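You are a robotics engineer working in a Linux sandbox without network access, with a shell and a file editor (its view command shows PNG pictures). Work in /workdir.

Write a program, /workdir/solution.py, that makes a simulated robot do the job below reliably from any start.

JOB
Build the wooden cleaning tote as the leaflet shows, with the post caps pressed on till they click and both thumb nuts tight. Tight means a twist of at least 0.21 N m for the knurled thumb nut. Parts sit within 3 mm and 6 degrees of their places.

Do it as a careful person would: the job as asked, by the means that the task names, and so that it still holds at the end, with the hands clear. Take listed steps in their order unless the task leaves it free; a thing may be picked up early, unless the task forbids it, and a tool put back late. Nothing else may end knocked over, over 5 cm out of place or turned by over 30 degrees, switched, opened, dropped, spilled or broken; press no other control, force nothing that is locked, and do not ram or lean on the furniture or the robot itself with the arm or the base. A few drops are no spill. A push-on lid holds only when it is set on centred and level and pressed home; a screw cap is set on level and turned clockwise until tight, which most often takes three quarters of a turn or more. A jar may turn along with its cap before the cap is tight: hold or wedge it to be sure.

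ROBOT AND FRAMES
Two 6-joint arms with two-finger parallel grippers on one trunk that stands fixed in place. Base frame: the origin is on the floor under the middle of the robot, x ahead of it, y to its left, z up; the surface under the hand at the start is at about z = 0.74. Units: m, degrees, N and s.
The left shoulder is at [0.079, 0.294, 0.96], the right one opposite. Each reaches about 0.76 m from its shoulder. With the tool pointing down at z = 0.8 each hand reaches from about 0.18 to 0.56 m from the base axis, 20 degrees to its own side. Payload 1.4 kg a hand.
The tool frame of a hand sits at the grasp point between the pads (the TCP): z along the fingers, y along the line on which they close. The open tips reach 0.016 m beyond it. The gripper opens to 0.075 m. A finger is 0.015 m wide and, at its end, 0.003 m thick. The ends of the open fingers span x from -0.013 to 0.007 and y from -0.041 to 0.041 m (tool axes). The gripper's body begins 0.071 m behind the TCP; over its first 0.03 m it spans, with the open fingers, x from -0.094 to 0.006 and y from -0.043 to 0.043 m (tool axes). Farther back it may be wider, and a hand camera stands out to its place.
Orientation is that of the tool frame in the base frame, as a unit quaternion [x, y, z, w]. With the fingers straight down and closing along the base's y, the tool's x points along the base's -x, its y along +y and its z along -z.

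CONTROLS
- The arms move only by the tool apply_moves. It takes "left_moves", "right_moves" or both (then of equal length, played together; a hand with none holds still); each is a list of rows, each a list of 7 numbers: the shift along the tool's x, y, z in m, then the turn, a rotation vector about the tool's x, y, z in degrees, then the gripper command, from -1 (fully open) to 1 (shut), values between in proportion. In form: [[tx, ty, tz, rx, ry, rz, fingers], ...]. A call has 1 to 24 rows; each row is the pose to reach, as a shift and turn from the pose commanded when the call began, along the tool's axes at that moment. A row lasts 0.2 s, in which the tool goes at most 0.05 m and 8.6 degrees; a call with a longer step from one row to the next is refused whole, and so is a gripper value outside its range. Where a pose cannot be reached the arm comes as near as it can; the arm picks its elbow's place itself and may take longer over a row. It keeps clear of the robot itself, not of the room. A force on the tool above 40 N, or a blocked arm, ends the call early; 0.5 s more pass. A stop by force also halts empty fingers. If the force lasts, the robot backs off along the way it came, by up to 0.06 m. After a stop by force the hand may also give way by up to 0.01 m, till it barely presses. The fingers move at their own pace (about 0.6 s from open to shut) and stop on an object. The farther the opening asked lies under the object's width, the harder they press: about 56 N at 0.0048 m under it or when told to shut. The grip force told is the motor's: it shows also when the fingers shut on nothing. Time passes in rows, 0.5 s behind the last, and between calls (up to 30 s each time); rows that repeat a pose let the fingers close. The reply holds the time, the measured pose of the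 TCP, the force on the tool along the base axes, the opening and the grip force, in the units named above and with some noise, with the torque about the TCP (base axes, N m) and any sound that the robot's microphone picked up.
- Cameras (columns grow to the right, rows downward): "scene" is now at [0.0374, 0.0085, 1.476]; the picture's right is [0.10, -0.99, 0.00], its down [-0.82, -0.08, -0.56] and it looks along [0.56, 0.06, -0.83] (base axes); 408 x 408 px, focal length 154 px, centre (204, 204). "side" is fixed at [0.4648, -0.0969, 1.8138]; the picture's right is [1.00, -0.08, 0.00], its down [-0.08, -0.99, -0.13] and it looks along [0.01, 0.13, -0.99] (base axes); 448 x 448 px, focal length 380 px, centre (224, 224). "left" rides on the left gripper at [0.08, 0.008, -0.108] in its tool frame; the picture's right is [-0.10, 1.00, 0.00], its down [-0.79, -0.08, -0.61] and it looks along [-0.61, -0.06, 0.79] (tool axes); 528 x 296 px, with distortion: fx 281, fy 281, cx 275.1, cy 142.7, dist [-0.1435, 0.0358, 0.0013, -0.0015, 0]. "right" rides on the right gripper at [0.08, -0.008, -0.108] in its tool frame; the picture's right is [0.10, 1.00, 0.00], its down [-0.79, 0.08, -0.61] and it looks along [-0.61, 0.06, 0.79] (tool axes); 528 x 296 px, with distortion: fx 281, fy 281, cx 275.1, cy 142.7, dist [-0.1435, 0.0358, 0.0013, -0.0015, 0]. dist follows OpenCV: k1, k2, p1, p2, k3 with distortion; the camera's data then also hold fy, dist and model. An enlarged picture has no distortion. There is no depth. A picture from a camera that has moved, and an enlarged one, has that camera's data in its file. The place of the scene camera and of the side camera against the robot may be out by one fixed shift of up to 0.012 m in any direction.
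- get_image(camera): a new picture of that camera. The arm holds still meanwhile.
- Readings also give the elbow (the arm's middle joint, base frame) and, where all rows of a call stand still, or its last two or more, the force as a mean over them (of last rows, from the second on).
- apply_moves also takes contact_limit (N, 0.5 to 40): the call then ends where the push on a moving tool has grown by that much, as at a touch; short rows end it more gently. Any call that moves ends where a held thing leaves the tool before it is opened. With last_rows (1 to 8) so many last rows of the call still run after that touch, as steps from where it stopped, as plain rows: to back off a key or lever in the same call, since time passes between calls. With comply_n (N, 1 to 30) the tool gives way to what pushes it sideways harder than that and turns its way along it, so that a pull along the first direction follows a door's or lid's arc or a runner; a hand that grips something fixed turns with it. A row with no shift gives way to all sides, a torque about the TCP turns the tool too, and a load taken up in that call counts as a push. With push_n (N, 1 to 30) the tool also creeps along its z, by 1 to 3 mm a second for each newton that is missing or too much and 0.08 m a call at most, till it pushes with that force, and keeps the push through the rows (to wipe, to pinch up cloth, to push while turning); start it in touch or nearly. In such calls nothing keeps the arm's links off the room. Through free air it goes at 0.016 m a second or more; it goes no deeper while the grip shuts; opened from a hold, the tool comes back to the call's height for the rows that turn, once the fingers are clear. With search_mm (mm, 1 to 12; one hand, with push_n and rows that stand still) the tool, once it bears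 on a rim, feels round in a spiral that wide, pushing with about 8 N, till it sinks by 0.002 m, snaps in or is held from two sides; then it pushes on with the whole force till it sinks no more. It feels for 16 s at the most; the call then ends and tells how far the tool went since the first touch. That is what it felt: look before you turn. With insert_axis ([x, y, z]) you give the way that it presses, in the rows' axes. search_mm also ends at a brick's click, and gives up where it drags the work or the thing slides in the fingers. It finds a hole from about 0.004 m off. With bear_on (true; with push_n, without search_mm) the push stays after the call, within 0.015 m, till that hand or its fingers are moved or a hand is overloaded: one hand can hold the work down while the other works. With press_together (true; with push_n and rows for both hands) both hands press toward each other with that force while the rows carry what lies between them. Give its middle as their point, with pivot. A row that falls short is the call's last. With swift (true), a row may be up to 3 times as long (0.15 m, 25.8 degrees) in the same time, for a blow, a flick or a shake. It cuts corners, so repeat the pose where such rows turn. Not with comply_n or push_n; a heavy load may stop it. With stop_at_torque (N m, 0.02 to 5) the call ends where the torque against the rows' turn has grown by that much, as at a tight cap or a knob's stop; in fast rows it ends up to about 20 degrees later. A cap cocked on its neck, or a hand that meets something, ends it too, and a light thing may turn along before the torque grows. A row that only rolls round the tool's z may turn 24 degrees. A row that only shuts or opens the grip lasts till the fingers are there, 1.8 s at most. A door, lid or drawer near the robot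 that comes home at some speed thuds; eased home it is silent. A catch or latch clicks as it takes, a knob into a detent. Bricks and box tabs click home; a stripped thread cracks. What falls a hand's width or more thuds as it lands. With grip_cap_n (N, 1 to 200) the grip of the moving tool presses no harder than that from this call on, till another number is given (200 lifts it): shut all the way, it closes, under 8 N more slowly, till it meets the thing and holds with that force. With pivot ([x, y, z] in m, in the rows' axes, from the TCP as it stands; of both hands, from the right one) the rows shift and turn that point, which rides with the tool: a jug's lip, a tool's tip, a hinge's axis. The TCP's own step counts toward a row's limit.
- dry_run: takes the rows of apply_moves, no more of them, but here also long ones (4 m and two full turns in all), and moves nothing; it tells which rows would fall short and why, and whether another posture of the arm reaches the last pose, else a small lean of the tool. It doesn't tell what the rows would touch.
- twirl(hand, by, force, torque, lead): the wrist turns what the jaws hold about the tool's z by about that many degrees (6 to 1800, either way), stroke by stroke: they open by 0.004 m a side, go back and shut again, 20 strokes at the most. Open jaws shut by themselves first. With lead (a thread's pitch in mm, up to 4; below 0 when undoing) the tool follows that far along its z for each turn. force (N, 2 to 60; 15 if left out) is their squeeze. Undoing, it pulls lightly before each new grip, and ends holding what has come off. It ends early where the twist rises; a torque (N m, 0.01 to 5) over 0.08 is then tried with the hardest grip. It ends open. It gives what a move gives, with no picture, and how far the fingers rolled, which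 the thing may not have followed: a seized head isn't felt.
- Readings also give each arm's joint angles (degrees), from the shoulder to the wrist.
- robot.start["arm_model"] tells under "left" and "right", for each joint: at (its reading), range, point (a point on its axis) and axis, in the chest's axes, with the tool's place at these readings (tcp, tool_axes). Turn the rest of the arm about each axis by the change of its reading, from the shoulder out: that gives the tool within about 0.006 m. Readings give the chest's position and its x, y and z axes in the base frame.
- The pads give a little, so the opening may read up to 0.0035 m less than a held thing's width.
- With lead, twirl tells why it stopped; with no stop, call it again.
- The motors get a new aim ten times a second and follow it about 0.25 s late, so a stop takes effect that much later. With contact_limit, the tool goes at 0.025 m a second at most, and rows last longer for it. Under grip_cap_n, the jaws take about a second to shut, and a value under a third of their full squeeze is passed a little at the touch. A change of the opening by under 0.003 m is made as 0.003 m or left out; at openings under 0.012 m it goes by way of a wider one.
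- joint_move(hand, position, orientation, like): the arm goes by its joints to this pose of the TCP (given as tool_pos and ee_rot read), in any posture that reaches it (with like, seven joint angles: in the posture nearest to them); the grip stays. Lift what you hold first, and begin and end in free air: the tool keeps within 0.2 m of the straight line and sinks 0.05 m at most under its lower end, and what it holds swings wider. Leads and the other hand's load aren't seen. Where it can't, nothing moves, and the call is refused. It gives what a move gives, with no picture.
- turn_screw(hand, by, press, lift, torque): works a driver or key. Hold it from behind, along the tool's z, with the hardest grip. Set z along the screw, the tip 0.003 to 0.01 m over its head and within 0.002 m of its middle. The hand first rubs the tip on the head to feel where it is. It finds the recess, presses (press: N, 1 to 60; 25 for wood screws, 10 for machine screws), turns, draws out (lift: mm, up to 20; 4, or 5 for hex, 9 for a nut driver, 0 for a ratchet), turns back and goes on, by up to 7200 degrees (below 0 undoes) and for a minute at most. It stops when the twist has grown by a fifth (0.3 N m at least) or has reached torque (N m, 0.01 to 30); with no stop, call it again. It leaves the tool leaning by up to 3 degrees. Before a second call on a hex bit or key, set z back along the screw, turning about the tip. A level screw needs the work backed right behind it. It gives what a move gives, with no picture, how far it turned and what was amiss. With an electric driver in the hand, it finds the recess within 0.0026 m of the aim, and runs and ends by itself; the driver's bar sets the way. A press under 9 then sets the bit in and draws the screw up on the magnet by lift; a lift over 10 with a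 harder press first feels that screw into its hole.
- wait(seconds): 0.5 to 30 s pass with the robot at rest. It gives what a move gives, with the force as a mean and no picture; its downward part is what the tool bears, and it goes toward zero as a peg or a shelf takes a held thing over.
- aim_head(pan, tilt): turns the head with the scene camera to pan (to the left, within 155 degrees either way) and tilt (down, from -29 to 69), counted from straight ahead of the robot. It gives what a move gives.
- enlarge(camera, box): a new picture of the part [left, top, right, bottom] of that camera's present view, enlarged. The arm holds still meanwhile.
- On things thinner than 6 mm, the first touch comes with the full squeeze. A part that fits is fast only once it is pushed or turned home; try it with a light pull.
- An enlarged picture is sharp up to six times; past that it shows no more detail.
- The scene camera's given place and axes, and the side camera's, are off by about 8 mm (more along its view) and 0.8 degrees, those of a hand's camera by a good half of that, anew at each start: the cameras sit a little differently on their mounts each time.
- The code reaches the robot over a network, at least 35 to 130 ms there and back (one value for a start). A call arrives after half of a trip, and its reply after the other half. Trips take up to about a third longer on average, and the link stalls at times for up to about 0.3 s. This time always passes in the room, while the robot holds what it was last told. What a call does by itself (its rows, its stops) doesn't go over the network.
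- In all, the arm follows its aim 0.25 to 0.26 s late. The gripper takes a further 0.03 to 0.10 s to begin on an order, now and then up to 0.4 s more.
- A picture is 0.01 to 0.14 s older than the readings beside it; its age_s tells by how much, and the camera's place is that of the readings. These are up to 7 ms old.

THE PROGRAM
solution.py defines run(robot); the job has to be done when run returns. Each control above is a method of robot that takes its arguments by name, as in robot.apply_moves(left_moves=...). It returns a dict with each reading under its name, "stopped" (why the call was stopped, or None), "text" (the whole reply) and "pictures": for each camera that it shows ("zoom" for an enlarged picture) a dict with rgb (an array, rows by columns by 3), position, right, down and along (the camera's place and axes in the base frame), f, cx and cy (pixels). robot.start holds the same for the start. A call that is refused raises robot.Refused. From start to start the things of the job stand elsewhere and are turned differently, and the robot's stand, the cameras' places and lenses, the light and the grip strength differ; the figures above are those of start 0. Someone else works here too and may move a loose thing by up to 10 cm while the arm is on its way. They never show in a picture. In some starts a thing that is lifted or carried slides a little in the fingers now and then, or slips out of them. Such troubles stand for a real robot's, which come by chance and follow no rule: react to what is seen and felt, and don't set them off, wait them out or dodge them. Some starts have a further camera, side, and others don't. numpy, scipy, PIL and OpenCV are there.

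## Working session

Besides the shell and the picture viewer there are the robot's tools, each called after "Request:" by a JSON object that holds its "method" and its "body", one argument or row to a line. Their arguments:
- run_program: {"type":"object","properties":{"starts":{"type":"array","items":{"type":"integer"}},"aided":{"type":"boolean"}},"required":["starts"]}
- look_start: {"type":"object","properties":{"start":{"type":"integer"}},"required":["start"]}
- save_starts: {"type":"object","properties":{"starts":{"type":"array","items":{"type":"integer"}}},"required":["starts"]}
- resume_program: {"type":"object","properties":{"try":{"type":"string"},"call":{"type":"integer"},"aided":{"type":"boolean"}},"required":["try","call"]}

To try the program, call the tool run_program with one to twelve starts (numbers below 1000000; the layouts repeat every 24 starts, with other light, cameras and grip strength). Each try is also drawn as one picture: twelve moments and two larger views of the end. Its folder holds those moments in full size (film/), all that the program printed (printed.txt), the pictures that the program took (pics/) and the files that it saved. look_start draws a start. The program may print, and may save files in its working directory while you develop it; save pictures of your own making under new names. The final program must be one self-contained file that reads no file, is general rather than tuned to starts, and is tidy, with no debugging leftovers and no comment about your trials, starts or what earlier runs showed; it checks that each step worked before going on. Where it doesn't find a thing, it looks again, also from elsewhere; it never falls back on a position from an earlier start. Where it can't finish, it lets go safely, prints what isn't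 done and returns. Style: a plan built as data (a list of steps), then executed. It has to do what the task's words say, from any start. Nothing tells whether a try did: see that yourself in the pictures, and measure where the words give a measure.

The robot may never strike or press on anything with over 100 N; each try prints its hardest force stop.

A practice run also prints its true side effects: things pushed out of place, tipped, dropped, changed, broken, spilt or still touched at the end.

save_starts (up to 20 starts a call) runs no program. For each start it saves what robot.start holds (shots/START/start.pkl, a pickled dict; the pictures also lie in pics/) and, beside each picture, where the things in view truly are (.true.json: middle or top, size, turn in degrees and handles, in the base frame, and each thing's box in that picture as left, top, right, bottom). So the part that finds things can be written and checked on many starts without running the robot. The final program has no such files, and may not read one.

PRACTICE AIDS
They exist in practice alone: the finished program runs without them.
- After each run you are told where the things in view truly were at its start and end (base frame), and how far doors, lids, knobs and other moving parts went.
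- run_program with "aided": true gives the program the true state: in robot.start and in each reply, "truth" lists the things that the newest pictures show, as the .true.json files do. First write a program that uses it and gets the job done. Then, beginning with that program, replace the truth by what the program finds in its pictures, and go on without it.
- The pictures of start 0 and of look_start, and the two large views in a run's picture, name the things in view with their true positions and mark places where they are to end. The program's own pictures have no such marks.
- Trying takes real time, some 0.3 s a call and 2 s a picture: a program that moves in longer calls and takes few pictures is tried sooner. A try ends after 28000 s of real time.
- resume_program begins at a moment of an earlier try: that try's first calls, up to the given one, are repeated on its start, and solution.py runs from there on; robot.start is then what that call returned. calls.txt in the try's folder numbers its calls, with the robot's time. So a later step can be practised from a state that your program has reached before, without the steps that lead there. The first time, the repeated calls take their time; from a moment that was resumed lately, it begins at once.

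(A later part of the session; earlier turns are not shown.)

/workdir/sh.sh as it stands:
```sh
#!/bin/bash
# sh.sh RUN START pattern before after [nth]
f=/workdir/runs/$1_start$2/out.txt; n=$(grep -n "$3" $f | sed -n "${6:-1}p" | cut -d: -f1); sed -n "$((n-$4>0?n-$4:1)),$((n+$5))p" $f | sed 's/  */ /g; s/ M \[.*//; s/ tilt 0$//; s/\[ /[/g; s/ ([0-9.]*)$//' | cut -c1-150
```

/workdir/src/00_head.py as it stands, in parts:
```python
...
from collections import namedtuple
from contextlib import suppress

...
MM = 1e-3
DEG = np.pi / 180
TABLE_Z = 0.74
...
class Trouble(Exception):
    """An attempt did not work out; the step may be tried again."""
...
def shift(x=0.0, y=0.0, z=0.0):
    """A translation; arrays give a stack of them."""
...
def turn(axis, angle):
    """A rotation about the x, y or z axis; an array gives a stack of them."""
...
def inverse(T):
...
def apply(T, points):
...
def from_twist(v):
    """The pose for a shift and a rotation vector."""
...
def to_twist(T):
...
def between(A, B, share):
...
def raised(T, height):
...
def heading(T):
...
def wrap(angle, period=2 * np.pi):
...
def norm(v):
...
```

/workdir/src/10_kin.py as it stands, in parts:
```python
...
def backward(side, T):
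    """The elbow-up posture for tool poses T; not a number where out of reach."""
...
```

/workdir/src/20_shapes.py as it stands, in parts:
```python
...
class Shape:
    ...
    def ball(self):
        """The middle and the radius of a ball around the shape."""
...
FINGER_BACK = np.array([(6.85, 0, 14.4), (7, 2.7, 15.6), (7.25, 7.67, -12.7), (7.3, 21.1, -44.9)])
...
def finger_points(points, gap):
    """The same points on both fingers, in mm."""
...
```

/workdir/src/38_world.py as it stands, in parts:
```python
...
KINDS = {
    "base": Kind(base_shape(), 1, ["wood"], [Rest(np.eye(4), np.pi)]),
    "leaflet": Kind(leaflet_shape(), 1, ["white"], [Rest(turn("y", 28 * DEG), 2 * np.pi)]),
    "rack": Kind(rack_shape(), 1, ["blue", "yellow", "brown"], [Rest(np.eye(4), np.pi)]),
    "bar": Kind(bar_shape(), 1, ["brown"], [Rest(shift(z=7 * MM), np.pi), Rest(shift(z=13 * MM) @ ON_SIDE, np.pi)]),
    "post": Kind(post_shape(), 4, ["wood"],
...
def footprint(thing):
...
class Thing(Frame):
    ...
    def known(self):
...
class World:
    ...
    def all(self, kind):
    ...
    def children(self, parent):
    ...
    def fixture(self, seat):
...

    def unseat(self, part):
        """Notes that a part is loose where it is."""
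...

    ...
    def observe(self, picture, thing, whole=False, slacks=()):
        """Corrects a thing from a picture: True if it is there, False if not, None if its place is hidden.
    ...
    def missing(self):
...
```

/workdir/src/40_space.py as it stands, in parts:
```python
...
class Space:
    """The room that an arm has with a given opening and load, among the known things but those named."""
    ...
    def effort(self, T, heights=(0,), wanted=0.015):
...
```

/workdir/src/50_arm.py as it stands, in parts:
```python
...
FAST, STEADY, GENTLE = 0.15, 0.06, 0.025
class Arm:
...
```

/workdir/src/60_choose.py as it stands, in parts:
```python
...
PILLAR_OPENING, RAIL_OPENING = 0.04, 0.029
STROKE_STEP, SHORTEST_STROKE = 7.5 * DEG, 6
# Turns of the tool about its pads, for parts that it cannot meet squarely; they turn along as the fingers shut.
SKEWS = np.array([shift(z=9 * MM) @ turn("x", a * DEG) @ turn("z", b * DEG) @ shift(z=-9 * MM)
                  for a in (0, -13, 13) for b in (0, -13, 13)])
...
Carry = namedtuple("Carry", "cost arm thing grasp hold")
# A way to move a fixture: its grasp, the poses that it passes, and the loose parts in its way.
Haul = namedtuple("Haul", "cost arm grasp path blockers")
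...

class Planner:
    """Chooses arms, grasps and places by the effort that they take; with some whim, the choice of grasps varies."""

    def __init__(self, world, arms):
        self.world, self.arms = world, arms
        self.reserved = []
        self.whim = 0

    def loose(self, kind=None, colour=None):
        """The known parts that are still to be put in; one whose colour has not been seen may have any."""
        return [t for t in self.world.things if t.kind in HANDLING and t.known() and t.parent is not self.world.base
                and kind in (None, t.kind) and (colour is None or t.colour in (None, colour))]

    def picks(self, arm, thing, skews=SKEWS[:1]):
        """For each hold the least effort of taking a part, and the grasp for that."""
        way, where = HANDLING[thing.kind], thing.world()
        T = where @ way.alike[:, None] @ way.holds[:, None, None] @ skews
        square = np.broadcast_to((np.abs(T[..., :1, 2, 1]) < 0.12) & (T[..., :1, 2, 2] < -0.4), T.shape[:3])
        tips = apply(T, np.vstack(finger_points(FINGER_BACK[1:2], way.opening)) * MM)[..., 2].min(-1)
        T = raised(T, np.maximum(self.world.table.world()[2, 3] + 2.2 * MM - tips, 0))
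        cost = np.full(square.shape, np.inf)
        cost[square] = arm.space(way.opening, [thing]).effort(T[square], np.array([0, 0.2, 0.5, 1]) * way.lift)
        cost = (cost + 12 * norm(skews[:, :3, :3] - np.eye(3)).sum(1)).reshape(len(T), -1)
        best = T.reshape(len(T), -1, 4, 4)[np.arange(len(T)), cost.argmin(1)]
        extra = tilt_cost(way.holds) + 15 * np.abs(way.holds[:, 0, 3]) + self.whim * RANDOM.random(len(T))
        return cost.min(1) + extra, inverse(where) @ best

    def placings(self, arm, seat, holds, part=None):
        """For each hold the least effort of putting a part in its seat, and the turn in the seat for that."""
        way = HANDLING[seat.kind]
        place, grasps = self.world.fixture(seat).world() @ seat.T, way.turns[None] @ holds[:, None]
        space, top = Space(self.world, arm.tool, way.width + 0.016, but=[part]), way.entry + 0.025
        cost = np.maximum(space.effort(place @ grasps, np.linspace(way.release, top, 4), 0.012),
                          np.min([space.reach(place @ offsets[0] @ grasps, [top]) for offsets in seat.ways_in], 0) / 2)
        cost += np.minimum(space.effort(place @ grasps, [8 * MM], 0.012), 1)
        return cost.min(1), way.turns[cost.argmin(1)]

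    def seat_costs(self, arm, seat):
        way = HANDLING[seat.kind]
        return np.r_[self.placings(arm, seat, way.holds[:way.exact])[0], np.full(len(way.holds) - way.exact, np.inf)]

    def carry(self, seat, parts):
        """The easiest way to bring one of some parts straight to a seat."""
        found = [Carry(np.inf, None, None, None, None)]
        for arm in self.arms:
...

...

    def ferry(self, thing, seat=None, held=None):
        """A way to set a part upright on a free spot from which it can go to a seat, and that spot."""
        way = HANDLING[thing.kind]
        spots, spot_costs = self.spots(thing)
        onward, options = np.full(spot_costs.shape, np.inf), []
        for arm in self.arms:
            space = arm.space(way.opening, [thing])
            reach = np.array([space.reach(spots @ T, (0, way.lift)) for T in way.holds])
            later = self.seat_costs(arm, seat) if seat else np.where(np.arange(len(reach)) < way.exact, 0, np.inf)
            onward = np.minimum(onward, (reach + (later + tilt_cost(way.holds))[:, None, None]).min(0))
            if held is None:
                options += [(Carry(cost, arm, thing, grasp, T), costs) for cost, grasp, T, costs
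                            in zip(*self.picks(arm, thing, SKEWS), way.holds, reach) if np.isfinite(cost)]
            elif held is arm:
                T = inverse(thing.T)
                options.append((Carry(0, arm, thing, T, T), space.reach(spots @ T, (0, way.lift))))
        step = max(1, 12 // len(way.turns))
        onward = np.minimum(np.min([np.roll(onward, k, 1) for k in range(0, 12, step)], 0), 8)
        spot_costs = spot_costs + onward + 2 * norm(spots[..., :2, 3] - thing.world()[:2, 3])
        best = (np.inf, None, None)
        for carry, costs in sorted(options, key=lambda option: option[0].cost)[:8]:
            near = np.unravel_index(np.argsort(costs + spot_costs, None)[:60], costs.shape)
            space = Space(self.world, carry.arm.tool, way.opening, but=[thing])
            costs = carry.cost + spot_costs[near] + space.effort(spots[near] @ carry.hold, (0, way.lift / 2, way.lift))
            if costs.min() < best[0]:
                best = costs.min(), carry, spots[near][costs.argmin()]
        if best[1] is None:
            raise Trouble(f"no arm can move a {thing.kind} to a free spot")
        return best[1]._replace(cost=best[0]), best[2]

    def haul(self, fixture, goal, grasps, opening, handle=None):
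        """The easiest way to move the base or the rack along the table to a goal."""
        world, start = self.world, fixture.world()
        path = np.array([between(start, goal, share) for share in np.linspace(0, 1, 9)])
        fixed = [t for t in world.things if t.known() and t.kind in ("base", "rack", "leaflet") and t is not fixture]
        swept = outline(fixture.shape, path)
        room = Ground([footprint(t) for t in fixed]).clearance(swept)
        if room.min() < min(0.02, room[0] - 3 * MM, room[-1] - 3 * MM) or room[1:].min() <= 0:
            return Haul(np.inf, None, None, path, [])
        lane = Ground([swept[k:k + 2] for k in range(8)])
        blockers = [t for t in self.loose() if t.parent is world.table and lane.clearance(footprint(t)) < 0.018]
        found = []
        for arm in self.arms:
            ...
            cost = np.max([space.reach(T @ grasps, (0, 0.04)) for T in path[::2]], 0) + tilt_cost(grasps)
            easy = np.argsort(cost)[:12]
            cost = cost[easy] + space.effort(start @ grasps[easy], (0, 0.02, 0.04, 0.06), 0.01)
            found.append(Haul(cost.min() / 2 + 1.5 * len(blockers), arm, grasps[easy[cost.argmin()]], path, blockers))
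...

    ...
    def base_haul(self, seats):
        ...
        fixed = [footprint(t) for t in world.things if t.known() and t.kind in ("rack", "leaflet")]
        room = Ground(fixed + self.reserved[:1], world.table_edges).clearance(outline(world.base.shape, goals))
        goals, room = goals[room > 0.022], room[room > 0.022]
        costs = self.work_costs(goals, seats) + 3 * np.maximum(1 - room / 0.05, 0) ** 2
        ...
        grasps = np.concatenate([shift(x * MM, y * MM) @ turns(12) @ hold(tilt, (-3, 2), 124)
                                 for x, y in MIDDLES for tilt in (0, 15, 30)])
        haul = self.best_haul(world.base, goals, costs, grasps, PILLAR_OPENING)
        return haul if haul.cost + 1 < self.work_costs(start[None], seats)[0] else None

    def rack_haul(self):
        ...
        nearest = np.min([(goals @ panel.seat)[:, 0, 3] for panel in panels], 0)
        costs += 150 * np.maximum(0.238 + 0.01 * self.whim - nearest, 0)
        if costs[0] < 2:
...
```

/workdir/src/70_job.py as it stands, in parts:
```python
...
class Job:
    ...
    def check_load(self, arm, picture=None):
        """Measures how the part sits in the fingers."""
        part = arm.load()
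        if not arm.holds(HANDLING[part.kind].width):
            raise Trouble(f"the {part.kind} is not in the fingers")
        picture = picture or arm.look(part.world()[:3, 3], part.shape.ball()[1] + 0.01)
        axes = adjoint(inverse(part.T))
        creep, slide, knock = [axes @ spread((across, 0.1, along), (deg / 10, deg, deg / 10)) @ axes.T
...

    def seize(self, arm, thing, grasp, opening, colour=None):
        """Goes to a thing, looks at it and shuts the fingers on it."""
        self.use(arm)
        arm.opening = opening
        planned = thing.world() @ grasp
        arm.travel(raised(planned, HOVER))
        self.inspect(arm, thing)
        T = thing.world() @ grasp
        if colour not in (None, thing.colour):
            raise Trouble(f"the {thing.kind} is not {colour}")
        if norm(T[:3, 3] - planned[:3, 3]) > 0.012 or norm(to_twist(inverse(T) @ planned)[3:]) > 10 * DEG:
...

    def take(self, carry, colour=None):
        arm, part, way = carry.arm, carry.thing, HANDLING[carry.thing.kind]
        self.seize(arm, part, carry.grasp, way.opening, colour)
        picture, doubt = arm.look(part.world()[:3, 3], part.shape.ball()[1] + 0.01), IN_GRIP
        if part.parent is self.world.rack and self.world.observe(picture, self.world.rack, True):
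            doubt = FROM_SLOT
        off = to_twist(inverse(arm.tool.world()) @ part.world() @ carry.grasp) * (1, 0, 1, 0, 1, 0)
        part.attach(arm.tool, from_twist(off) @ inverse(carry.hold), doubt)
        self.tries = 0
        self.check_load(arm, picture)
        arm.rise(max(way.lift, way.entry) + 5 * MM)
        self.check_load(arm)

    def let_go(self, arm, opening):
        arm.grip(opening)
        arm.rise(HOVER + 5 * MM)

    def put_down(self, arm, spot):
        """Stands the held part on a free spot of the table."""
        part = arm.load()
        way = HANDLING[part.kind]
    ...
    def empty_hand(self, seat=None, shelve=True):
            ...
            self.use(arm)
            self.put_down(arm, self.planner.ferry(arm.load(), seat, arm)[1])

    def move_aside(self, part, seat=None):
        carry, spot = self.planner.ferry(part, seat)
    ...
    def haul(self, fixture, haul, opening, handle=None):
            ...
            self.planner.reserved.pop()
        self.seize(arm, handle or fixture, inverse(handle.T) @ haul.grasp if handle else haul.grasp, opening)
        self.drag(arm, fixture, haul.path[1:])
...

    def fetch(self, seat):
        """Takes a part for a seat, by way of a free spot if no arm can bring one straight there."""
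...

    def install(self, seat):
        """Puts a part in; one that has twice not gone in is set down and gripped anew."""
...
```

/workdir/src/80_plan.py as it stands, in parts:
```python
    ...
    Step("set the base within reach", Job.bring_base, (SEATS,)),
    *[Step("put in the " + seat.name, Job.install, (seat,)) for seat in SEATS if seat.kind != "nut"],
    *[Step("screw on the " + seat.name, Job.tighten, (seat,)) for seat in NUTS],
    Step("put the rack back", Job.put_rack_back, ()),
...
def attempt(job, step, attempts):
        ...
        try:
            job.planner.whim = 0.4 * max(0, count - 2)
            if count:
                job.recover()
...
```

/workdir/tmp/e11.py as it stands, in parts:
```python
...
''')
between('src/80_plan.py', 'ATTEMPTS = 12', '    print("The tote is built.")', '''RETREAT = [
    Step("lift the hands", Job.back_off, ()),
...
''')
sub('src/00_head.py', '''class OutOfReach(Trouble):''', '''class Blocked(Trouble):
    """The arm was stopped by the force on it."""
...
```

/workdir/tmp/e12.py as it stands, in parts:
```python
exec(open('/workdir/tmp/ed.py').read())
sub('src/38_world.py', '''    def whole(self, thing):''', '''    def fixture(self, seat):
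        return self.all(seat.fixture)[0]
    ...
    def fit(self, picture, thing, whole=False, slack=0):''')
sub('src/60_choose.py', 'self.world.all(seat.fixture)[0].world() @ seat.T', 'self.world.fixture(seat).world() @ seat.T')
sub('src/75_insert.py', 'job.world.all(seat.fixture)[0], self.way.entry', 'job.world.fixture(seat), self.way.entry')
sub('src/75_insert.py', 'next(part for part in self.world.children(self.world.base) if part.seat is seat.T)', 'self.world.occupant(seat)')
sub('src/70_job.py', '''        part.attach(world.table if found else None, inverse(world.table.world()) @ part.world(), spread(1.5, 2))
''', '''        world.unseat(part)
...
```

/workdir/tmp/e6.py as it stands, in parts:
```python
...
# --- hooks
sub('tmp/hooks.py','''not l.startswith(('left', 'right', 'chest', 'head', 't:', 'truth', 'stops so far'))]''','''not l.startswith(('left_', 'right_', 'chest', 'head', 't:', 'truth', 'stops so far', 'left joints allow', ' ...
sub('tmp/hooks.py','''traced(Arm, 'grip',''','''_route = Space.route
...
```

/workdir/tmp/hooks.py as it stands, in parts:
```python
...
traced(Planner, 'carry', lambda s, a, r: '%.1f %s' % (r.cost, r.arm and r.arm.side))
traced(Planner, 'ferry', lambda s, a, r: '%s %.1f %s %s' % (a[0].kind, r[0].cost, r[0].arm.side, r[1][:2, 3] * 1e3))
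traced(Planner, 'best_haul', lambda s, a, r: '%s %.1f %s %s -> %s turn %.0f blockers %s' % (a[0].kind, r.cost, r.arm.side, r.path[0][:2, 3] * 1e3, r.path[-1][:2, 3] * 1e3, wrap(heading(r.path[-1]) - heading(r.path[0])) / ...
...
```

View /workdir/tmp/m.jpg

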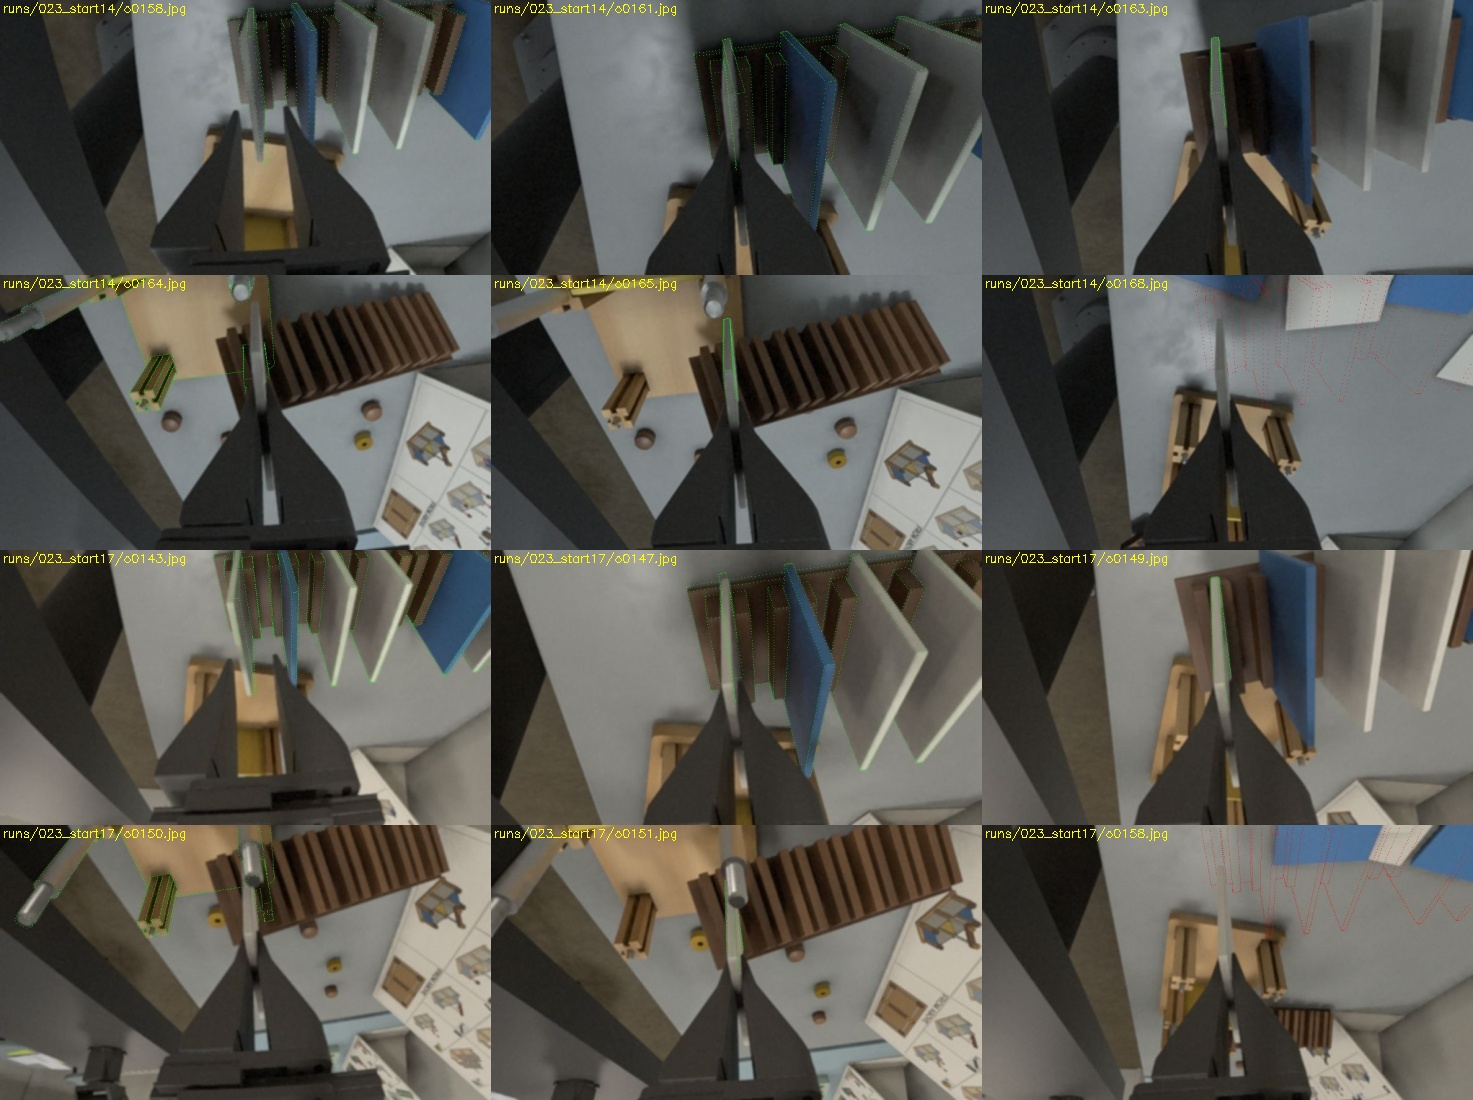

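```bash
cd /workdir && ./sh.sh 023 13 "STEP screw on the thumb nut 1" 0 14 | cut -c1-130; grep "find nut\|nut True" runs/023_start13/out.txt | head -8 | cut -c1-100; echo; ./sh.sh 023 15 "STEP put in the post cap 2" 0 30 | cut -c1-130; echo;  ./sh.sh 023 15 "PRINT put in the corner post 2" 30 12 | cut -c1-130
```

```text
[698 1030] STEP screw on the thumb nut 1 real 979 cpu 150
[698 1030] carry inf None
[698 1030] PRINT screw on the thumb nut 1: no arm can move a nut to a free spot
[699 1034] recover missing []
[699 1034] carry inf None
[699 1034] PRINT screw on the thumb nut 1: no arm can move a nut to a free spot
[700 1037] recover missing []
[700 1037] carry inf None
[700 1037] PRINT screw on the thumb nut 1: no arm can move a nut to a free spot
[701 1041] recover missing []
[701 1041] carry inf None
[701 1041] PRINT screw on the thumb nut 1: no arm can move a nut to a free spot
[702 1044] recover missing []
[702 1044] carry inf None
[702 1044] PRINT screw on the thumb nut 1: no arm can move a nut to a free spot
[  11   10]   see#9 nut True s0.87 e111 su0 tier0/1 yellow d [ 0.   0.  -0.1 -0.   0.1 -0. ] 
[  11   10]  find nut True [ 424.4 -222.4  747.6] (0.4)
[  11   10]  find nut True [192.8  46.2 747.6] (0.3)
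[  78  150]   see#52 nut True s0.77 e96 su5 tier0/1 yellow d [-0.5  0.4  0.5  0.1  0.1  0.1] 
[ 546  817]   see#217 nut True s0.81 e103 su3 tier0/1 yellow d [-0.   0.2  0.6  0.   0.1 -0.1] 
[ 598  899]   see#234 nut True s0.76 e109 su4 tier0/1 yellow d [-0.1 -0.3  0.5 -0.1 -0.1 -0.1] 

[725 1054] STEP put in the post cap 2 real 980 cpu 145
[725 1054] carry 3.1 left
[725 1054] route room 32 mid 40 40 via [13 6 70 65 3 -1 -46 -3 98 79 6 -5]
[727 1063] swing r p[77. -513. 979.] q[-83. -3. 108. 77. 1. 0.]
[727 1063] route room 40 mid 30 2 via [2 10 88 79 6 -6 -49 37 60 68 2 -25]
[729 1072] swing l p[221. -200. 804.] q[-72. 64. 46. 59. -1. 6.]
[730 1072] see#293 cap True s0.64 e115 su2 tier0/3 brown d [-0.6 -1. 2.2 -0.2 0.1 -0.1] 
[730 1072] see base None
[731 1072] see#295 cap True s0.70 e275 su1 tier0/1 brown d [0. -0.1 0.3 -0. 0.2 0. ] 
[733 1074] REPLY apply_moves None ["left hand out of reach, approached as far as the arm can: row 1 (row 1: the arm would meet the
[734 1075] REPLY apply_moves None ["left hand out of reach, approached as far as the arm can: row 1 (row 1: the arm would meet the
[735 1076] REPLY apply_moves None ["left hand out of reach, approached as far as the arm can: row 1 (row 1: the arm would meet the
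[736 1076] REPLY apply_moves None ["left hand out of reach, approached as far as the arm can: row 1 (row 1: the arm would meet the
[737 1077] REPLY apply_moves None ["left hand out of reach, approached as far as the arm can: row 1 (row 1: the arm would meet the
[737 1077] settle False [7. 3.1 1.6]
[738 1078] REPLY apply_moves None ["left hand out of reach, approached as far as the arm can: row 2 (row 2: the arm would meet the
[738 1078] PRINT put in the post cap 2: the arm is at the end of its reach
[739 1080] recover missing []
[739 1080] carry 3.2 left
[739 1080] route room 17 mid 8 2 via [-71 53 46 63 0 7 -71 60 46 61 1 4]
[740 1083] swing l p[215. -207. 816.] q[-72. 63. 44. 60. 0. 7.]
[741 1083] see#296 cap True s0.69 e126 su0 tier0/3 brown d [0.4 -0.1 -0.1 -0.1 0.1 0.1] 
[741 1083] see base None
[742 1083] see#298 cap True s0.72 e285 su2 tier0/1 brown d [-0.1 0.3 0.6 0. 0.1 0. ] 
[743 1085] REPLY apply_moves None ["left hand out of reach, approached as far as the arm can: row 1 (row 1: the arm would meet the
[744 1086] REPLY apply_moves None ["left hand out of reach, approached as far as the arm can: row 1 (row 1: the arm would meet the
[745 1086] REPLY apply_moves None ["left hand out of reach, approached as far as the arm can: row 1 (row 1: the arm would meet the
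[746 1087] REPLY apply_moves None ["left hand out of reach, approached as far as the arm can: row 1 (row 1: the arm would meet the
[747 1088] REPLY apply_moves None ["left hand out of reach, approached as far as the arm can: row 1 (row 1: the arm would meet the
[748 1089] REPLY apply_moves None ["left hand out of reach, approached as far as the arm can: row 1 (row 1: the arm would meet the
[748 1089] settle False [0.8 -3.7 15. ]

[182 308] .4 [2.7 0.8 23.1] lag [-0.2 -0.4 -3.3] F [-0.4 0.1 1. ]
[183 310] .4 [3. 0.7 11. ] lag [-0.2 -0.6 -2.2] F [-0.8 0.4 0.3]
[184 311] .4 [2.4 0.9 1.2] lag [0. -0.3 -3.6] F [-0.1 -1.9 1.4]
[184 311] lower post True 1.2
[185 312] .2 [2.3 0.8 1.7] lag [-0.1 -0.2 1.1] F [-0.3 -1. -0.8]
[186 313] grip 40.2
[188 315] see#91 base True s0.84 e1093 su1 tier0/1 wood d [1.9 -0.2 1.5 -0.1 -0.4 -0.1] 
[188 315] see#92 post True s0.88 e576 su0 tier0/1 None d [-0.2 0. -0.5 -0. 0.2 0.4] 
[188 315] check_seat post [-0. -0.2 -0.5]
[188 315] STEP put in the corner post 2 real 337 cpu 71
[188 315] carry inf None
[188 315] ferry post 1.4 right [490. -60.]
[188 315] route room 23 mid 40 21 via [52 19 79 49 4 -58 31 44 63 35 2 -25]
[190 324] swing r p[475. -99. 861.] q[27. 41. 74. 51. 7. 26.]
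[191 324] see#93 post True s0.87 e349 su8 tier0/1 wood d [-2.2 -2.6 -4.2 -0.4 0.5 -0. ] 
[191 324] see base None
[191 324] see#95 cap True s0.77 e112 su3 tier0/1 brown d [1.8 1.3 0.1 0.1 -0.1 0.1] 
[192 324] see#96 post True s0.83 e505 su3 tier0/1 wood d [-0.1 0.4 0.3 0.1 -0.1 0.1] 
[194 326] settle True [0. 0.4 3.3]
[197 330] settle True [0.9 -0.3 0.2]
[198 331] grip 23.2
[199 331] see#97 post True s0.79 e674 su3 tier2/3 wood d [-1.5 -0.1 -0.1 0.9 0.5 -1.8] 
[201 334] see#98 post True s0.81 e709 su0 tier0/3 wood d [0.2 -0. -0. 0. -0.2 -0.1] 
[201 334] route room 40 mid 40 40 via [28 38 72 56 2 7 29 44 64 57 -2 -13]
[202 338] swing r p[489. -66. 865.] q[30. 49. 61. 58. -6. -31.]
[203 338] see#99 post True s0.77 e646 su3 tier0/3 wood d [-0.5 0. 0.4 -0. 0.1 -0.1] 
[206 342] settle True [-0.2 0.8 -1.6 -0.1 1.1 -1.6]
[208 344] grip 46.3
[210 346] see#100 post True s0.80 e663 su1 tier0/1 wood d [0. -0.5 -0.9 0.1 -0.1 0.8] 
[210 346] carry inf None
[210 346] PRINT put in the corner post 2: no post can be brought to its place
[211 349] recover missing []
[211 349] carry inf None
[211 349] ferry post 1.3 right [490. -60.]
[211 349] route room 40 mid 32 21 via [29 51 44 71 -8 -32 29 51 52 64 -8 -32]
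[212 352] swing r p[488. -64. 853.] q[30. 51. 60. 58. -7. -31.]
[213 352] see#101 post True s0.82 e517 su3 tier0/1 wood d [-0.8 -1.5 -0.7 -0.1 -0.1 0.1] 
[213 352] see#102 base True s0.82 e1049 su4 tier0/1 wood d [-1.3 1.2 -0.5 -0.2 0.2 0. ] 
[214 352] see#103 post True s0.81 e578 su9 tier0/1 wood d [0.1 0.5 0.2 0.1 -0.1 0.2] 
[214 352] settle True [-0.9 -1.4 1.8]
[217 357] settle True [-0.3 -0.4 0.2]
[218 358] grip 23.2
[219 358] see#104 post True s0.79 e512 su2 tier0/3 wood d [0.4 0.2 -0.4 0.7 0.4 0.5] 
```

```bash
cd /workdir && python3 mont.py tmp/m.jpg 2 1.0 runs/023_start13/film/11* runs/023_start15/film/11* runs/023_start12/film/11* && ls runs/023_start13/o000* | head -3; python3 mont.py tmp/m2.jpg 1 0.6 runs/023_start13/o0001.jpg runs/023_start12/o0001.jpg runs/023_start15/o0001.jpg
```

```text
runs/023_start13/o0001.jpg
runs/023_start13/o0002.jpg
runs/023_start13/o0003.jpg
```

View /workdir/tmp/m2.jpg

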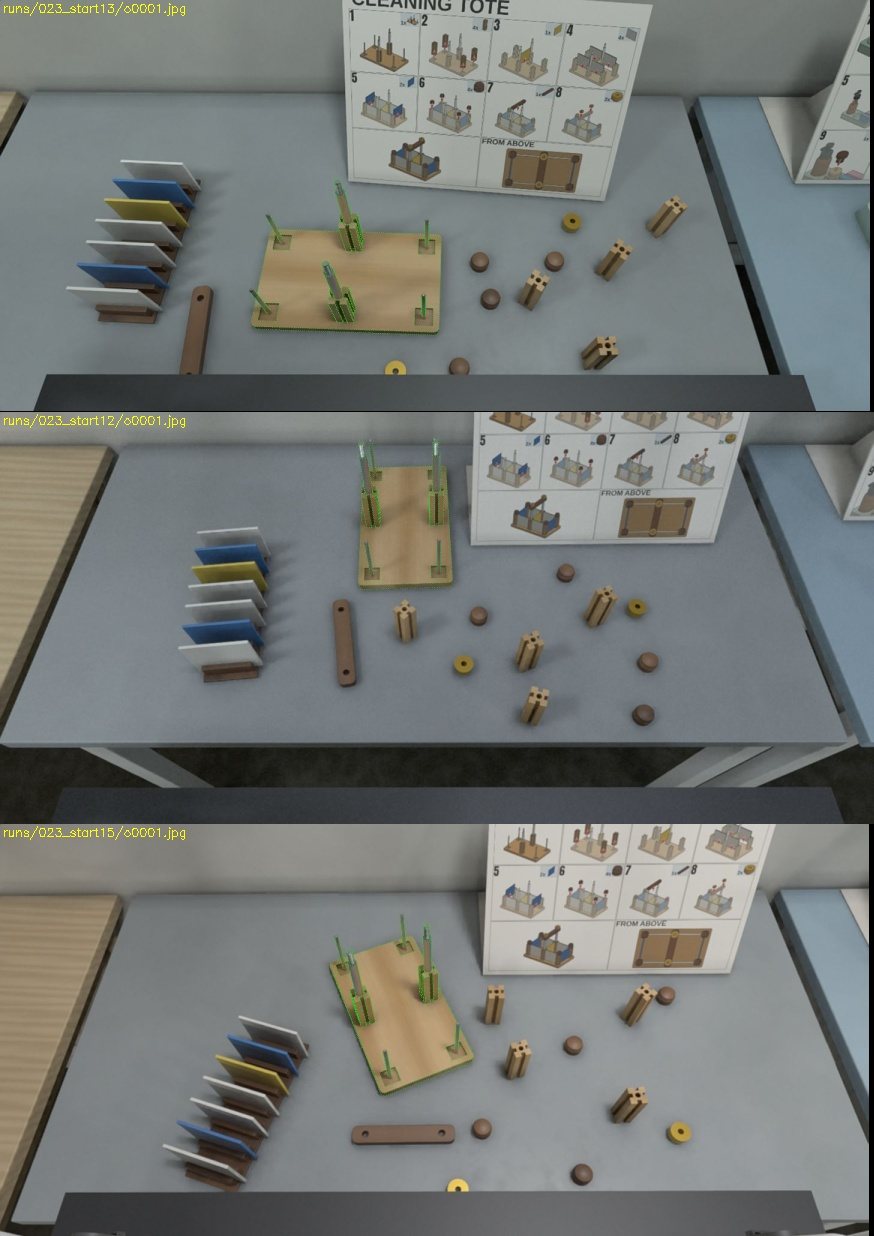

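```bash
cd /workdir && grep -h "REPLY.*would meet" runs/023_start15/out.txt | head -2 | cut -c1-420; grep -h "REPLY" runs/02[23]*/out.txt | grep -v "heard\|torque grew\|force on the tool" | sed 's/.*REPLY//; s/row [0-9]*/row N/g' | cut -c1-170 | sort | uniq -c | sort -rn | head; for s in 12 13 14 15 16 17; do OMP_NUM_THREADS=1 python3 - <<E &
exec(open('/workdir/tmp/off.py').read())
W,a,P=world($s); print($s,[(t.kind[:2],*(t.world()[:2,3]*1e3).round().astype(int).tolist()) for t in W.things if t.known() and t.kind not in('panel','stand')], [t.kind for t in W.missing()])
E
[ $((s%2)) = 1 ] && wait; done
```

```text
[ 733 1074] REPLY apply_moves None ["left hand out of reach, approached as far as the arm can: row 1 (row 1: the arm would meet the robot's body; short by 0.005 m and 1.0 degrees)"]
[ 734 1075] REPLY apply_moves None ["left hand out of reach, approached as far as the arm can: row 1 (row 1: the arm would meet the robot's body; short by 0.005 m and 1.0 degrees)"]
      5  apply_moves None ["left hand out of reach, approached as far as the arm can: row N (row N: the arm would meet the robot's body; short by 0.011 m and 1.0 degrees)"]
      5  apply_moves None ["left hand out of reach, approached as far as the arm can: row N (row N: the arm would meet the robot's body; short by 0.005 m and 0.0 degrees)"]
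      3  apply_moves None ["left hand out of reach, approached as far as the arm can: row N (row N: the arm would meet the robot's body; short by 0.005 m and 1.0 degrees)"]
      2  apply_moves None ["left hand out of reach, approached as far as the arm can: row N (row N: the arm would meet the robot's body; short by 0.007 m and 0.0 degrees)"]
      2  apply_moves None ["left hand out of reach, approached as far as the arm can: row N (row N: the arm would meet the robot's body; short by 0.006 m and 1.0 degrees)"]
      2  apply_moves None ["left hand out of reach, approached as far as the arm can: row N (row N: the arm would meet the robot's body; short by 0.004 m and 0.0 degrees)"]
      2  apply_moves None ["left hand out of reach, approached as far as the arm can: row N (row N: the arm would meet the robot's body; short by 0.003 m and 0.0 degrees)"]
      1  apply_moves stopped in row N (right hand): the held thing left the tool; the commanded pose is now the measured one ['stopped in row N (right hand): the held thing left 
      1  apply_moves stopped in row N (left hand): the held thing left the tool; the commanded pose is now the measured one ['stopped in row N (left hand): the held thing left th
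      1  apply_moves None ["left hand out of reach, approached as far as the arm can: row N (row N: the arm would meet the robot's body; short by 0.012 m and 1.0 degrees)"]
12 [('ba', 636, 61), ('le', 596, -264), ('ra', 462, 326), ('ba', 402, 148), ('po', 368, -130), ('po', 417, 51), ('po', 444, -245), ('po', 284, -131), ('nu', 461, -314), ('nu', 361, -36), ('ca', 367, -315), ('ca', 283, -292), ('ca', 447, -62), ('ca', 530, -210)] []
13 [('ba', 326, 118), ('le', 487, -72), ('ra', 384, 428), ('ba', 241, 328), ('po', 345, -264), ('po', 210, -223), ('po', 417, -357), ('po', 298, -144), ('nu', 424, -222), ('nu', 193, 47), ('ca', 358, -187), ('ca', 357, -74), ('ca', 298, -87), ('ca', 199, -39)] []
15 [('ba', 478, 71), ('le', 552, -282), ('ra', 312, 286), ('ba', 266, 55), ('po', 369, -113), ('po', 297, -264), ('po', 464, -308), ('po', 465, -83), ('nu', 267, -341), ('nu', 187, -21), ('ca', 209, -194), ('ca', 275, -58), ('ca', 411, -208), ('ca', 502, -371)] []
14 [('ba', 483, 115), ('le', 604, -173), ('ra', 484, 381), ('ba', 289, 39), ('po', 409, -68), ('po', 420, -218), ('po', 494, -215), ('po', 420, -129), ('nu', 304, 138), ('nu', 540, -171), ('ca', 257, -80), ('ca', 546, -110), ('ca', 468, -434), ('ca', 487, -55)] []
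16 [('ba', 498, 45), ('le', 653, -187), ('ra', 548, 275), ('ba', 316, 187), ('po', 370, -225), ('po', 317, -245), ('po', 432, -269), ('po', 644, 122), ('nu', 484, -167), ('nu', 378, -1), ('ca', 379, -140), ('ca', 461, -343), ('ca', 526, -249), ('ca', 561, -322)] []
17 [('ba', 469, 94), ('le', 596, -249), ('ra', 469, 325), ('ba', 310, 66), ('po', 432, -290), ('po', 346, -414), ('po', 629, 72), ('po', 474, -118), ('nu', 318, -133), ('nu', 489, -300), ('ca', 373, -145), ('ca', 346, -320), ('ca', 443, -189), ('ca', 488, -398)] []
```

```bash
cd /workdir && cp -r src tmp/src_v2 && cat > tmp/e13.py <<'E'
exec(open('/workdir/tmp/ed.py').read())
between('src/60_choose.py', 'class Planner:', '    def placings(', '''class Planner:
    """Chooses arms, grasps and places by the effort that they take.

    Areas in `reserved` are kept free, and grasps in `setbacks` have failed before.
    """

    def __init__(self, world, arms):
        self.world, self.arms = world, arms
        self.reserved, self.setbacks = [], []

    @contextmanager
    def keeping_free(self, area):
        self.reserved.append(area)
        try:
            yield
        finally:
            self.reserved.pop()

    def qualms(self, side, T):
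        """A cost for each earlier failure of an arm at about these tool poses."""
        return sum(1.5 * (norm(T[..., :3, 3] - U[:3, 3]) < 0.012) * ((T * U)[..., :3, :3].sum((-1, -2)) > 2.85)
                   for failed, U in self.setbacks if failed == side)

    def loose(self, kind=None, colour=None):
        """The known parts that are still to be put in; one whose colour has not been seen may have any."""
        return [t for t in self.world.things if t.kind in HANDLING and t.known() and t.parent is not self.world.base
                and kind in (None, t.kind) and (colour is None or t.colour in (None, colour))]

    def strewn(self):
        return [part for part in self.loose() if part.parent is self.world.table]

    def picks(self, arm, thing, skews=SKEWS[:1], where=None, but=(), extra=()):
        """For each hold the least effort of taking a part, and the grasp for that.

        The part may be thought elsewhere, some things away, and extra (shape, pose) obstacles there.
        """
        way, where = HANDLING[thing.kind], self.world.squared(thing) if where is None else where
        T = where @ way.alike[:, None] @ way.holds[:, None, None] @ skews
        square = np.broadcast_to((np.abs(T[..., :1, 2, 1]) < 0.12) & (T[..., :1, 2, 2] < -0.4), T.shape[:3])
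        tips = apply(T, np.vstack(finger_points(FINGER_BACK[1:2], way.opening)) * MM)[..., 2].min(-1)
        T = raised(T, np.maximum(self.world.table.world()[2, 3] + 2.2 * MM - tips, 0))
        space = Space(self.world, arm.tool, way.opening, but=[thing, *but])
        space.obstacles += extra
        cost = np.full(square.shape, np.inf)
        cost[square] = space.effort(T[square], np.array([0, 0.2, 0.5, 1]) * way.lift)
        cost = (cost + self.qualms(arm.side, T) + 12 * norm(skews[:, :3, :3] - np.eye(3)).sum(1)).reshape(len(T), -1)
        best = T.reshape(len(T), -1, 4, 4)[np.arange(len(T)), cost.argmin(1)]
        return cost.min(1) + tilt_cost(way.holds) + 15 * np.abs(way.holds[:, 0, 3]), inverse(where) @ best

    def easiest_pick(self, part, **supposing):
        options = [Carry(cost, arm, part, grasp, None) for arm in self.arms
                   for cost, grasp in zip(*self.picks(arm, part, SKEWS, **supposing))]
        return min(options, key=lambda carry: carry.cost)

    def hemmed_in(self, seats):
        """The parts that would be hard to get at beside the finished tote."""
        base, parts = self.world.base, self.strewn()
        tote = [(KINDS[seat.kind].shape, base.world() @ seat.T) for seat in seats]
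        near = [part for part in parts if norm(part.world()[:2, 3] - base.world()[:2, 3]) < 0.33]
        return [part for part in near if self.easiest_pick(part, but=parts, extra=tote).cost
                > 0.7 + self.easiest_pick(part, but=[*parts, base, *self.world.children(base)]).cost]

    def hindrance(self, part):
        """The thing that has to make way for a part to be taken, and the area that the hand needs."""
        base, place = self.world.base, part.world()[:2, 3]
        near = sorted((t for t in self.strewn() if t is not part and norm(t.world()[:2, 3] - place) < 0.2),
                      key=lambda t: norm(t.world()[:2, 3] - place))
        tote = [base, *self.world.children(base)]
        for groups in ([[t] for t in near], [near, tote], [near + tote]):
            options = [(self.easiest_pick(part, but=group), group[0]) for group in groups if group]
            carry, thing = min(options, key=lambda option: option[0].cost, default=(NO_CARRY, None))
            if np.isfinite(carry.cost):
                space = carry.arm.space(HANDLING[part.kind].opening)
                centres = space.centres(backward(carry.arm.side, part.world() @ carry.grasp))
                return thing, centres[centres[:, 2] < TABLE_Z + 0.2, :2]
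        raise Trouble(f"a {part.kind} is out of reach")

''')
sub('src/60_choose.py', '''# A way to move a fixture:''', '''NO_CARRY = Carry(np.inf, None, None, None, None)
# A way to move a fixture:''')
sub('src/60_choose.py', 'found = [Carry(np.inf, None, None, None, None)]', 'found = [NO_CARRY]')
between('src/60_choose.py', '    def ferry(self', '    def haul(self', '''    def ferry(self, thing, seat=None, held=None):
        """A way to set a part upright on a free spot from which it can go on to a seat, and that spot."""
        way = HANDLING[thing.kind]
        spots, spot_costs = self.spots(thing)
        onward, later, options = np.full(spot_costs.shape, np.inf), {}, []
        for arm in self.arms:
            space = arm.space(way.opening, [thing])
            reach = np.array([space.reach(spots @ T, (0, way.lift)) for T in way.holds])
            later[arm] = self.seat_costs(arm, seat) if seat else np.where(np.arange(len(reach)) < way.exact, 0, np.inf)
            onward = np.minimum(onward, (reach + (later[arm] + tilt_cost(way.holds))[:, None, None]).min(0))
            if held is None:
                options += [(Carry(cost, arm, thing, grasp, T), costs) for cost, grasp, T, costs
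                            in zip(*self.picks(arm, thing, SKEWS), way.holds, reach) if np.isfinite(cost)]
            elif held is arm:
                T = inverse(thing.T)
                options.append((Carry(0, arm, thing, T, T), space.reach(spots @ T, (0, way.lift))))
        step = max(1, 12 // len(way.turns))
        onward = np.minimum(np.min([np.roll(onward, k, 1) for k in range(0, 12, step)], 0), DEAD_END)
        spot_costs = spot_costs + 2 * norm(spots[..., :2, 3] - thing.world()[:2, 3])
        guesses = np.array([carry.cost + costs + spot_costs + onward for carry, costs in options] + [spot_costs + np.inf])
        best, best_spot = NO_CARRY, None
        for _ in range(40):
            k, *at = np.unravel_index(guesses.argmin(), guesses.shape)
            if guesses.min() >= best.cost - 0.2:
                break
            carry, spot = options[k][0], spots[tuple(at)]
            space = Space(self.world, carry.arm.tool, way.opening, but=[thing])
            setting = space.effort((spot @ carry.hold)[None], (0, way.lift / 2, way.lift))[0]
            going_on = min(DEAD_END, *((self.picks(arm, thing, where=spot)[0] + later[arm]).min() for arm in self.arms))
            cost = carry.cost + spot_costs[tuple(at)] + setting + going_on
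            if cost < best.cost:
                best, best_spot = carry._replace(cost=cost), spot
            around = norm(spots[:, 0, :2, 3] - spot[:2, 3]) < 0.04
            guesses[:, around] += min(max(going_on - onward[tuple(at)], 0), 1)
            guesses[k, around, at[1]] += 1
        return best, best_spot

    def supply(self, seat, parts):
        """The easiest way to get one of some parts to a seat: a carry, and a spot if it goes by way of one."""
        options = [(self.carry(seat, parts), None)]
        if options[0][0].cost > 2 and seat.kind != "panel":
            options += [self.ferry(part, seat) for part in parts]
        return min(options, key=lambda option: option[0].cost + 0.8 * (option[1] is not None))

''')
sub('src/60_choose.py', 'STROKE_STEP, SHORTEST_STROKE = 7.5 * DEG, 6\n', 'STROKE_STEP, SHORTEST_STROKE = 7.5 * DEG, 6\nDEAD_END = 12\n')
sub('src/60_choose.py', '''        blockers = [t for t in self.loose() if t.parent is world.table and lane.clearance(footprint(t)) < 0.018]
''', '''        blockers = [t for t in self.strewn() if lane.clearance(footprint(t)) < 0.018]
''')
sub('src/60_choose.py', '''            easy = np.argsort(cost)[:12]
''', '''            cost += self.qualms(arm.side, start @ grasps)
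            easy = np.argsort(cost)[:12]
''')
sub('src/60_choose.py', '''        room = Ground(fixed + self.reserved[:1], world.table_edges).clearance(outline(world.base.shape, goals))
''', '''        room = Ground(fixed + self.reserved, world.table_edges).clearance(outline(world.base.shape, goals))
''')
sub('src/60_choose.py', 'for tilt in (0, 15, 30)])', 'for tilt in (0, 15, 30, 45, 60)])')
sub('src/60_choose.py', '''        return haul if haul.cost + 1 < self.work_costs(start[None], seats)[0] else None
''', '''        in_the_way = Ground(self.reserved[1:]).clearance(outline(world.base.shape, start)) < 0.015
        return haul if in_the_way or haul.cost + 1 < self.work_costs(start[None], seats)[0] else None
''')
sub('src/60_choose.py', '0.238 + 0.01 * self.whim - nearest', '0.238 - nearest')
sub('src/00_head.py', 'from contextlib import suppress', 'from contextlib import contextmanager, suppress')
sub('src/80_plan.py', '''            job.planner.whim = 0.4 * max(0, count - 2)
''', '')
sub('src/80_plan.py', '''    *[Step("put in the " + seat.name, Job.install, (seat,)) for seat in SEATS if seat.kind != "nut"],
''', '''    *[Step("put in the " + seat.name, Job.install, (seat,)) for seat in POSTS],
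    Step("lay out the parts that the tote would hem in", Job.lay_out, (SEATS,)),
    *[Step("put in the " + seat.name, Job.install, (seat,)) for seat in [DIVIDER, *SIDE_PANELS, *END_PANELS, *CAPS, BAR]],
''')
sub('src/38_world.py', '''    def unseat(self, part):''', '''    def squared(self, thing):
        """The pose in which to grip a thing.

        A panel that leans outwards jams in its slot and lifts the rack; so it is gripped leaning a little inwards.
        """
        if thing.parent is not self.rack:
            return thing.world()
        slot, lean = thing.seat[1, 3], turn("x", np.sign(thing.seat[1, 3]) * 1.2 * DEG)
        return (self.rack.world() @ shift(thing.T[0, 3], slot, 0.016) @ lean @ shift(z=thing.T[2, 3] - 0.016)
                @ turn("z", heading(thing.T) - wrap(heading(thing.T), np.pi)))

    def unseat(self, part):''')
# job
between('src/70_job.py', '    def seize(self', '        if colour not in', '''    def seize(self, arm, thing, grasp, opening, colour=None):
        """Goes to a thing, looks at it and shuts the fingers on it; till all has gone well, that counts as a setback."""
        self.use(arm)
        arm.opening = opening
        planned = self.world.squared(thing) @ grasp
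        self.planner.setbacks.append((arm.side, planned))
        arm.travel(raised(planned, HOVER))
        self.inspect(arm, thing)
        T = self.world.squared(thing) @ grasp
''')
between('src/70_job.py', '    def take(self', '    def let_go(', '''    def take(self, carry, colour=None):
        world, arm, part, way = self.world, carry.arm, carry.thing, HANDLING[carry.thing.kind]
        self.seize(arm, part, carry.grasp, way.opening, colour)
        picture, shelved = arm.look(part.world()[:3, 3], part.shape.ball()[1] + 0.01), part.parent is world.rack
        doubt = FROM_SLOT if shelved and world.observe(picture, world.rack, True) else IN_GRIP
        start, before = arm.tool.world(), part.T
        off = to_twist(inverse(start) @ part.world() @ carry.grasp) * (1, 0, 1, 0, 1, 0)
        part.attach(arm.tool, from_twist(off) @ inverse(carry.hold), doubt)
        self.tries = 0
        self.check_load(arm, picture)
        if shelved:
            arm.rise(0.03, GENTLE)
            if world.observe(arm.look(), world.rack, True) is False:
                arm.glide(raised(start, -3 * MM), GENTLE)
                part.attach(world.rack, before, IN_SLOT)
                raise Trouble("the panel sticks in the rack")
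        arm.rise(start[2, 3] - arm.tool.world()[2, 3] + max(way.lift, way.entry) + 5 * MM)
        self.check_load(arm)

''')
sub('src/70_job.py', '''            self.put_down(arm, self.planner.ferry(arm.load(), seat, arm)[1])
''', '''            self.put_down(arm, self.planner.ferry(arm.load(), seat, arm)[1])
''')
sub('src/70_job.py', '''        part = arm.load()
        way = HANDLING[part.kind]
        arm.travel(raised(spot''', '''        part = arm.load()
        way = HANDLING[part.kind]
        if spot is None:
            raise Trouble(f"there is no free spot for the {part.kind}")
        arm.travel(raised(spot''')
between('src/70_job.py', '    def move_aside(self', '        self.seize(arm, handle or fixture', '''    def move_aside(self, part, depth=0):
        """Sets a part on a free spot, after moving whatever keeps the hand from it."""
        carry, spot = self.planner.ferry(part)
        if spot is None:
            self.make_way(part, depth)
            return self.move_aside(part, depth + 1)
        self.take(carry)
        self.put_down(carry.arm, spot)

    def make_way(self, part, depth=0):
        if depth > 3:
            raise Trouble(f"there is no way to get at a {part.kind}")
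        thing, area = self.planner.hindrance(part)
        with self.planner.keeping_free(area):
            if thing is self.world.base:
                self.bring_base(SEATS)
            else:
                self.move_aside(thing, depth + 1)

    def lay_out(self, seats):
        self.empty_hand()
        hemmed_in = self.planner.hemmed_in(seats)
        for part in sorted(hemmed_in, key=lambda part: self.planner.easiest_pick(part).cost):
            self.move_aside(part)
        if hemmed_in:
            self.bring_base(seats)

    def haul(self, fixture, haul, opening, handle=None):
        """Clears the way for the base or the rack and moves it."""
        arm = haul.arm
        with self.planner.keeping_free(outline(fixture.shape, haul.path)):
            self.empty_hand()
            for part in haul.blockers:
                self.move_aside(part)
''')
between('src/70_job.py', '    def fetch(self, seat):', '    def install(self', '''    def candidates(self, seat):
        """The parts that may go into a seat, the nearest first; only one, if that has stuck on its way in."""
        place = (self.world.base.world() @ seat.T)[:2, 3]
        parts = sorted(self.planner.loose(seat.kind, seat.colour), key=lambda t: norm(t.world()[:2, 3] - place))
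        if not parts:
            for part in self.planner.loose(seat.kind):
                part.colour = None
            raise Trouble(f"no {seat.name} is to be seen")
        return parts[:1] if norm(parts[0].world()[:2, 3] - place) < 0.01 else parts

    def fetch(self, seat):
        """Takes a part for a seat, by way of a free spot if no arm can well bring one straight there."""
        if all(np.isinf(self.planner.seat_costs(arm, seat)).all() for arm in self.arms):
            self.bring_base(SEATS)
        carry, spot = self.planner.supply(seat, self.candidates(seat))
        if np.isinf(carry.cost):
            if seat.kind == "panel":
                self.draw_rack_near()
                self.bring_base(SEATS)
            else:
                self.make_way(self.candidates(seat)[0])
            carry, spot = self.planner.supply(seat, self.candidates(seat))
        if spot is not None:
            self.take(carry)
            self.put_down(carry.arm, spot)
            carry = self.planner.carry(seat, self.candidates(seat))
        if np.isinf(carry.cost):
            raise Trouble(f"no {seat.kind} can be brought to its place")
        self.take(carry, seat.colour)

''')
sub('src/70_job.py', "till all has gone well, that counts as a setback.", "the planner shuns that grasp from then on.")
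sub('tmp/hooks.py', "traced(Planner, 'ferry', lambda s, a, r: '%s %.1f %s %s' % (a[0].kind, r[0].cost, r[0].arm.side, r[1][:2, 3] * 1e3))",
 "traced(Planner, 'ferry', lambda s, a, r: '%s %s %.1f %s %s' % (a[0].kind, a[0].world()[:2, 3] * 1e3, r[0].cost, r[0].arm and r[0].arm.side, r[0].arm and r[1][:2, 3] * 1e3))\ntraced(Planner, 'hindrance', lambda s, a, r: '%s by %s' % (a[0].kind, r[0].kind))\ntraced(Planner, 'hemmed_in', lambda s, a, r: [(t.kind, (t.world()[:2, 3] * 1e3).round()) for t in r])")
E
python3 tmp/e13.py && ./build.sh tmp/hooks.py && grep -n whim src/*
```

```text
built 2565
```

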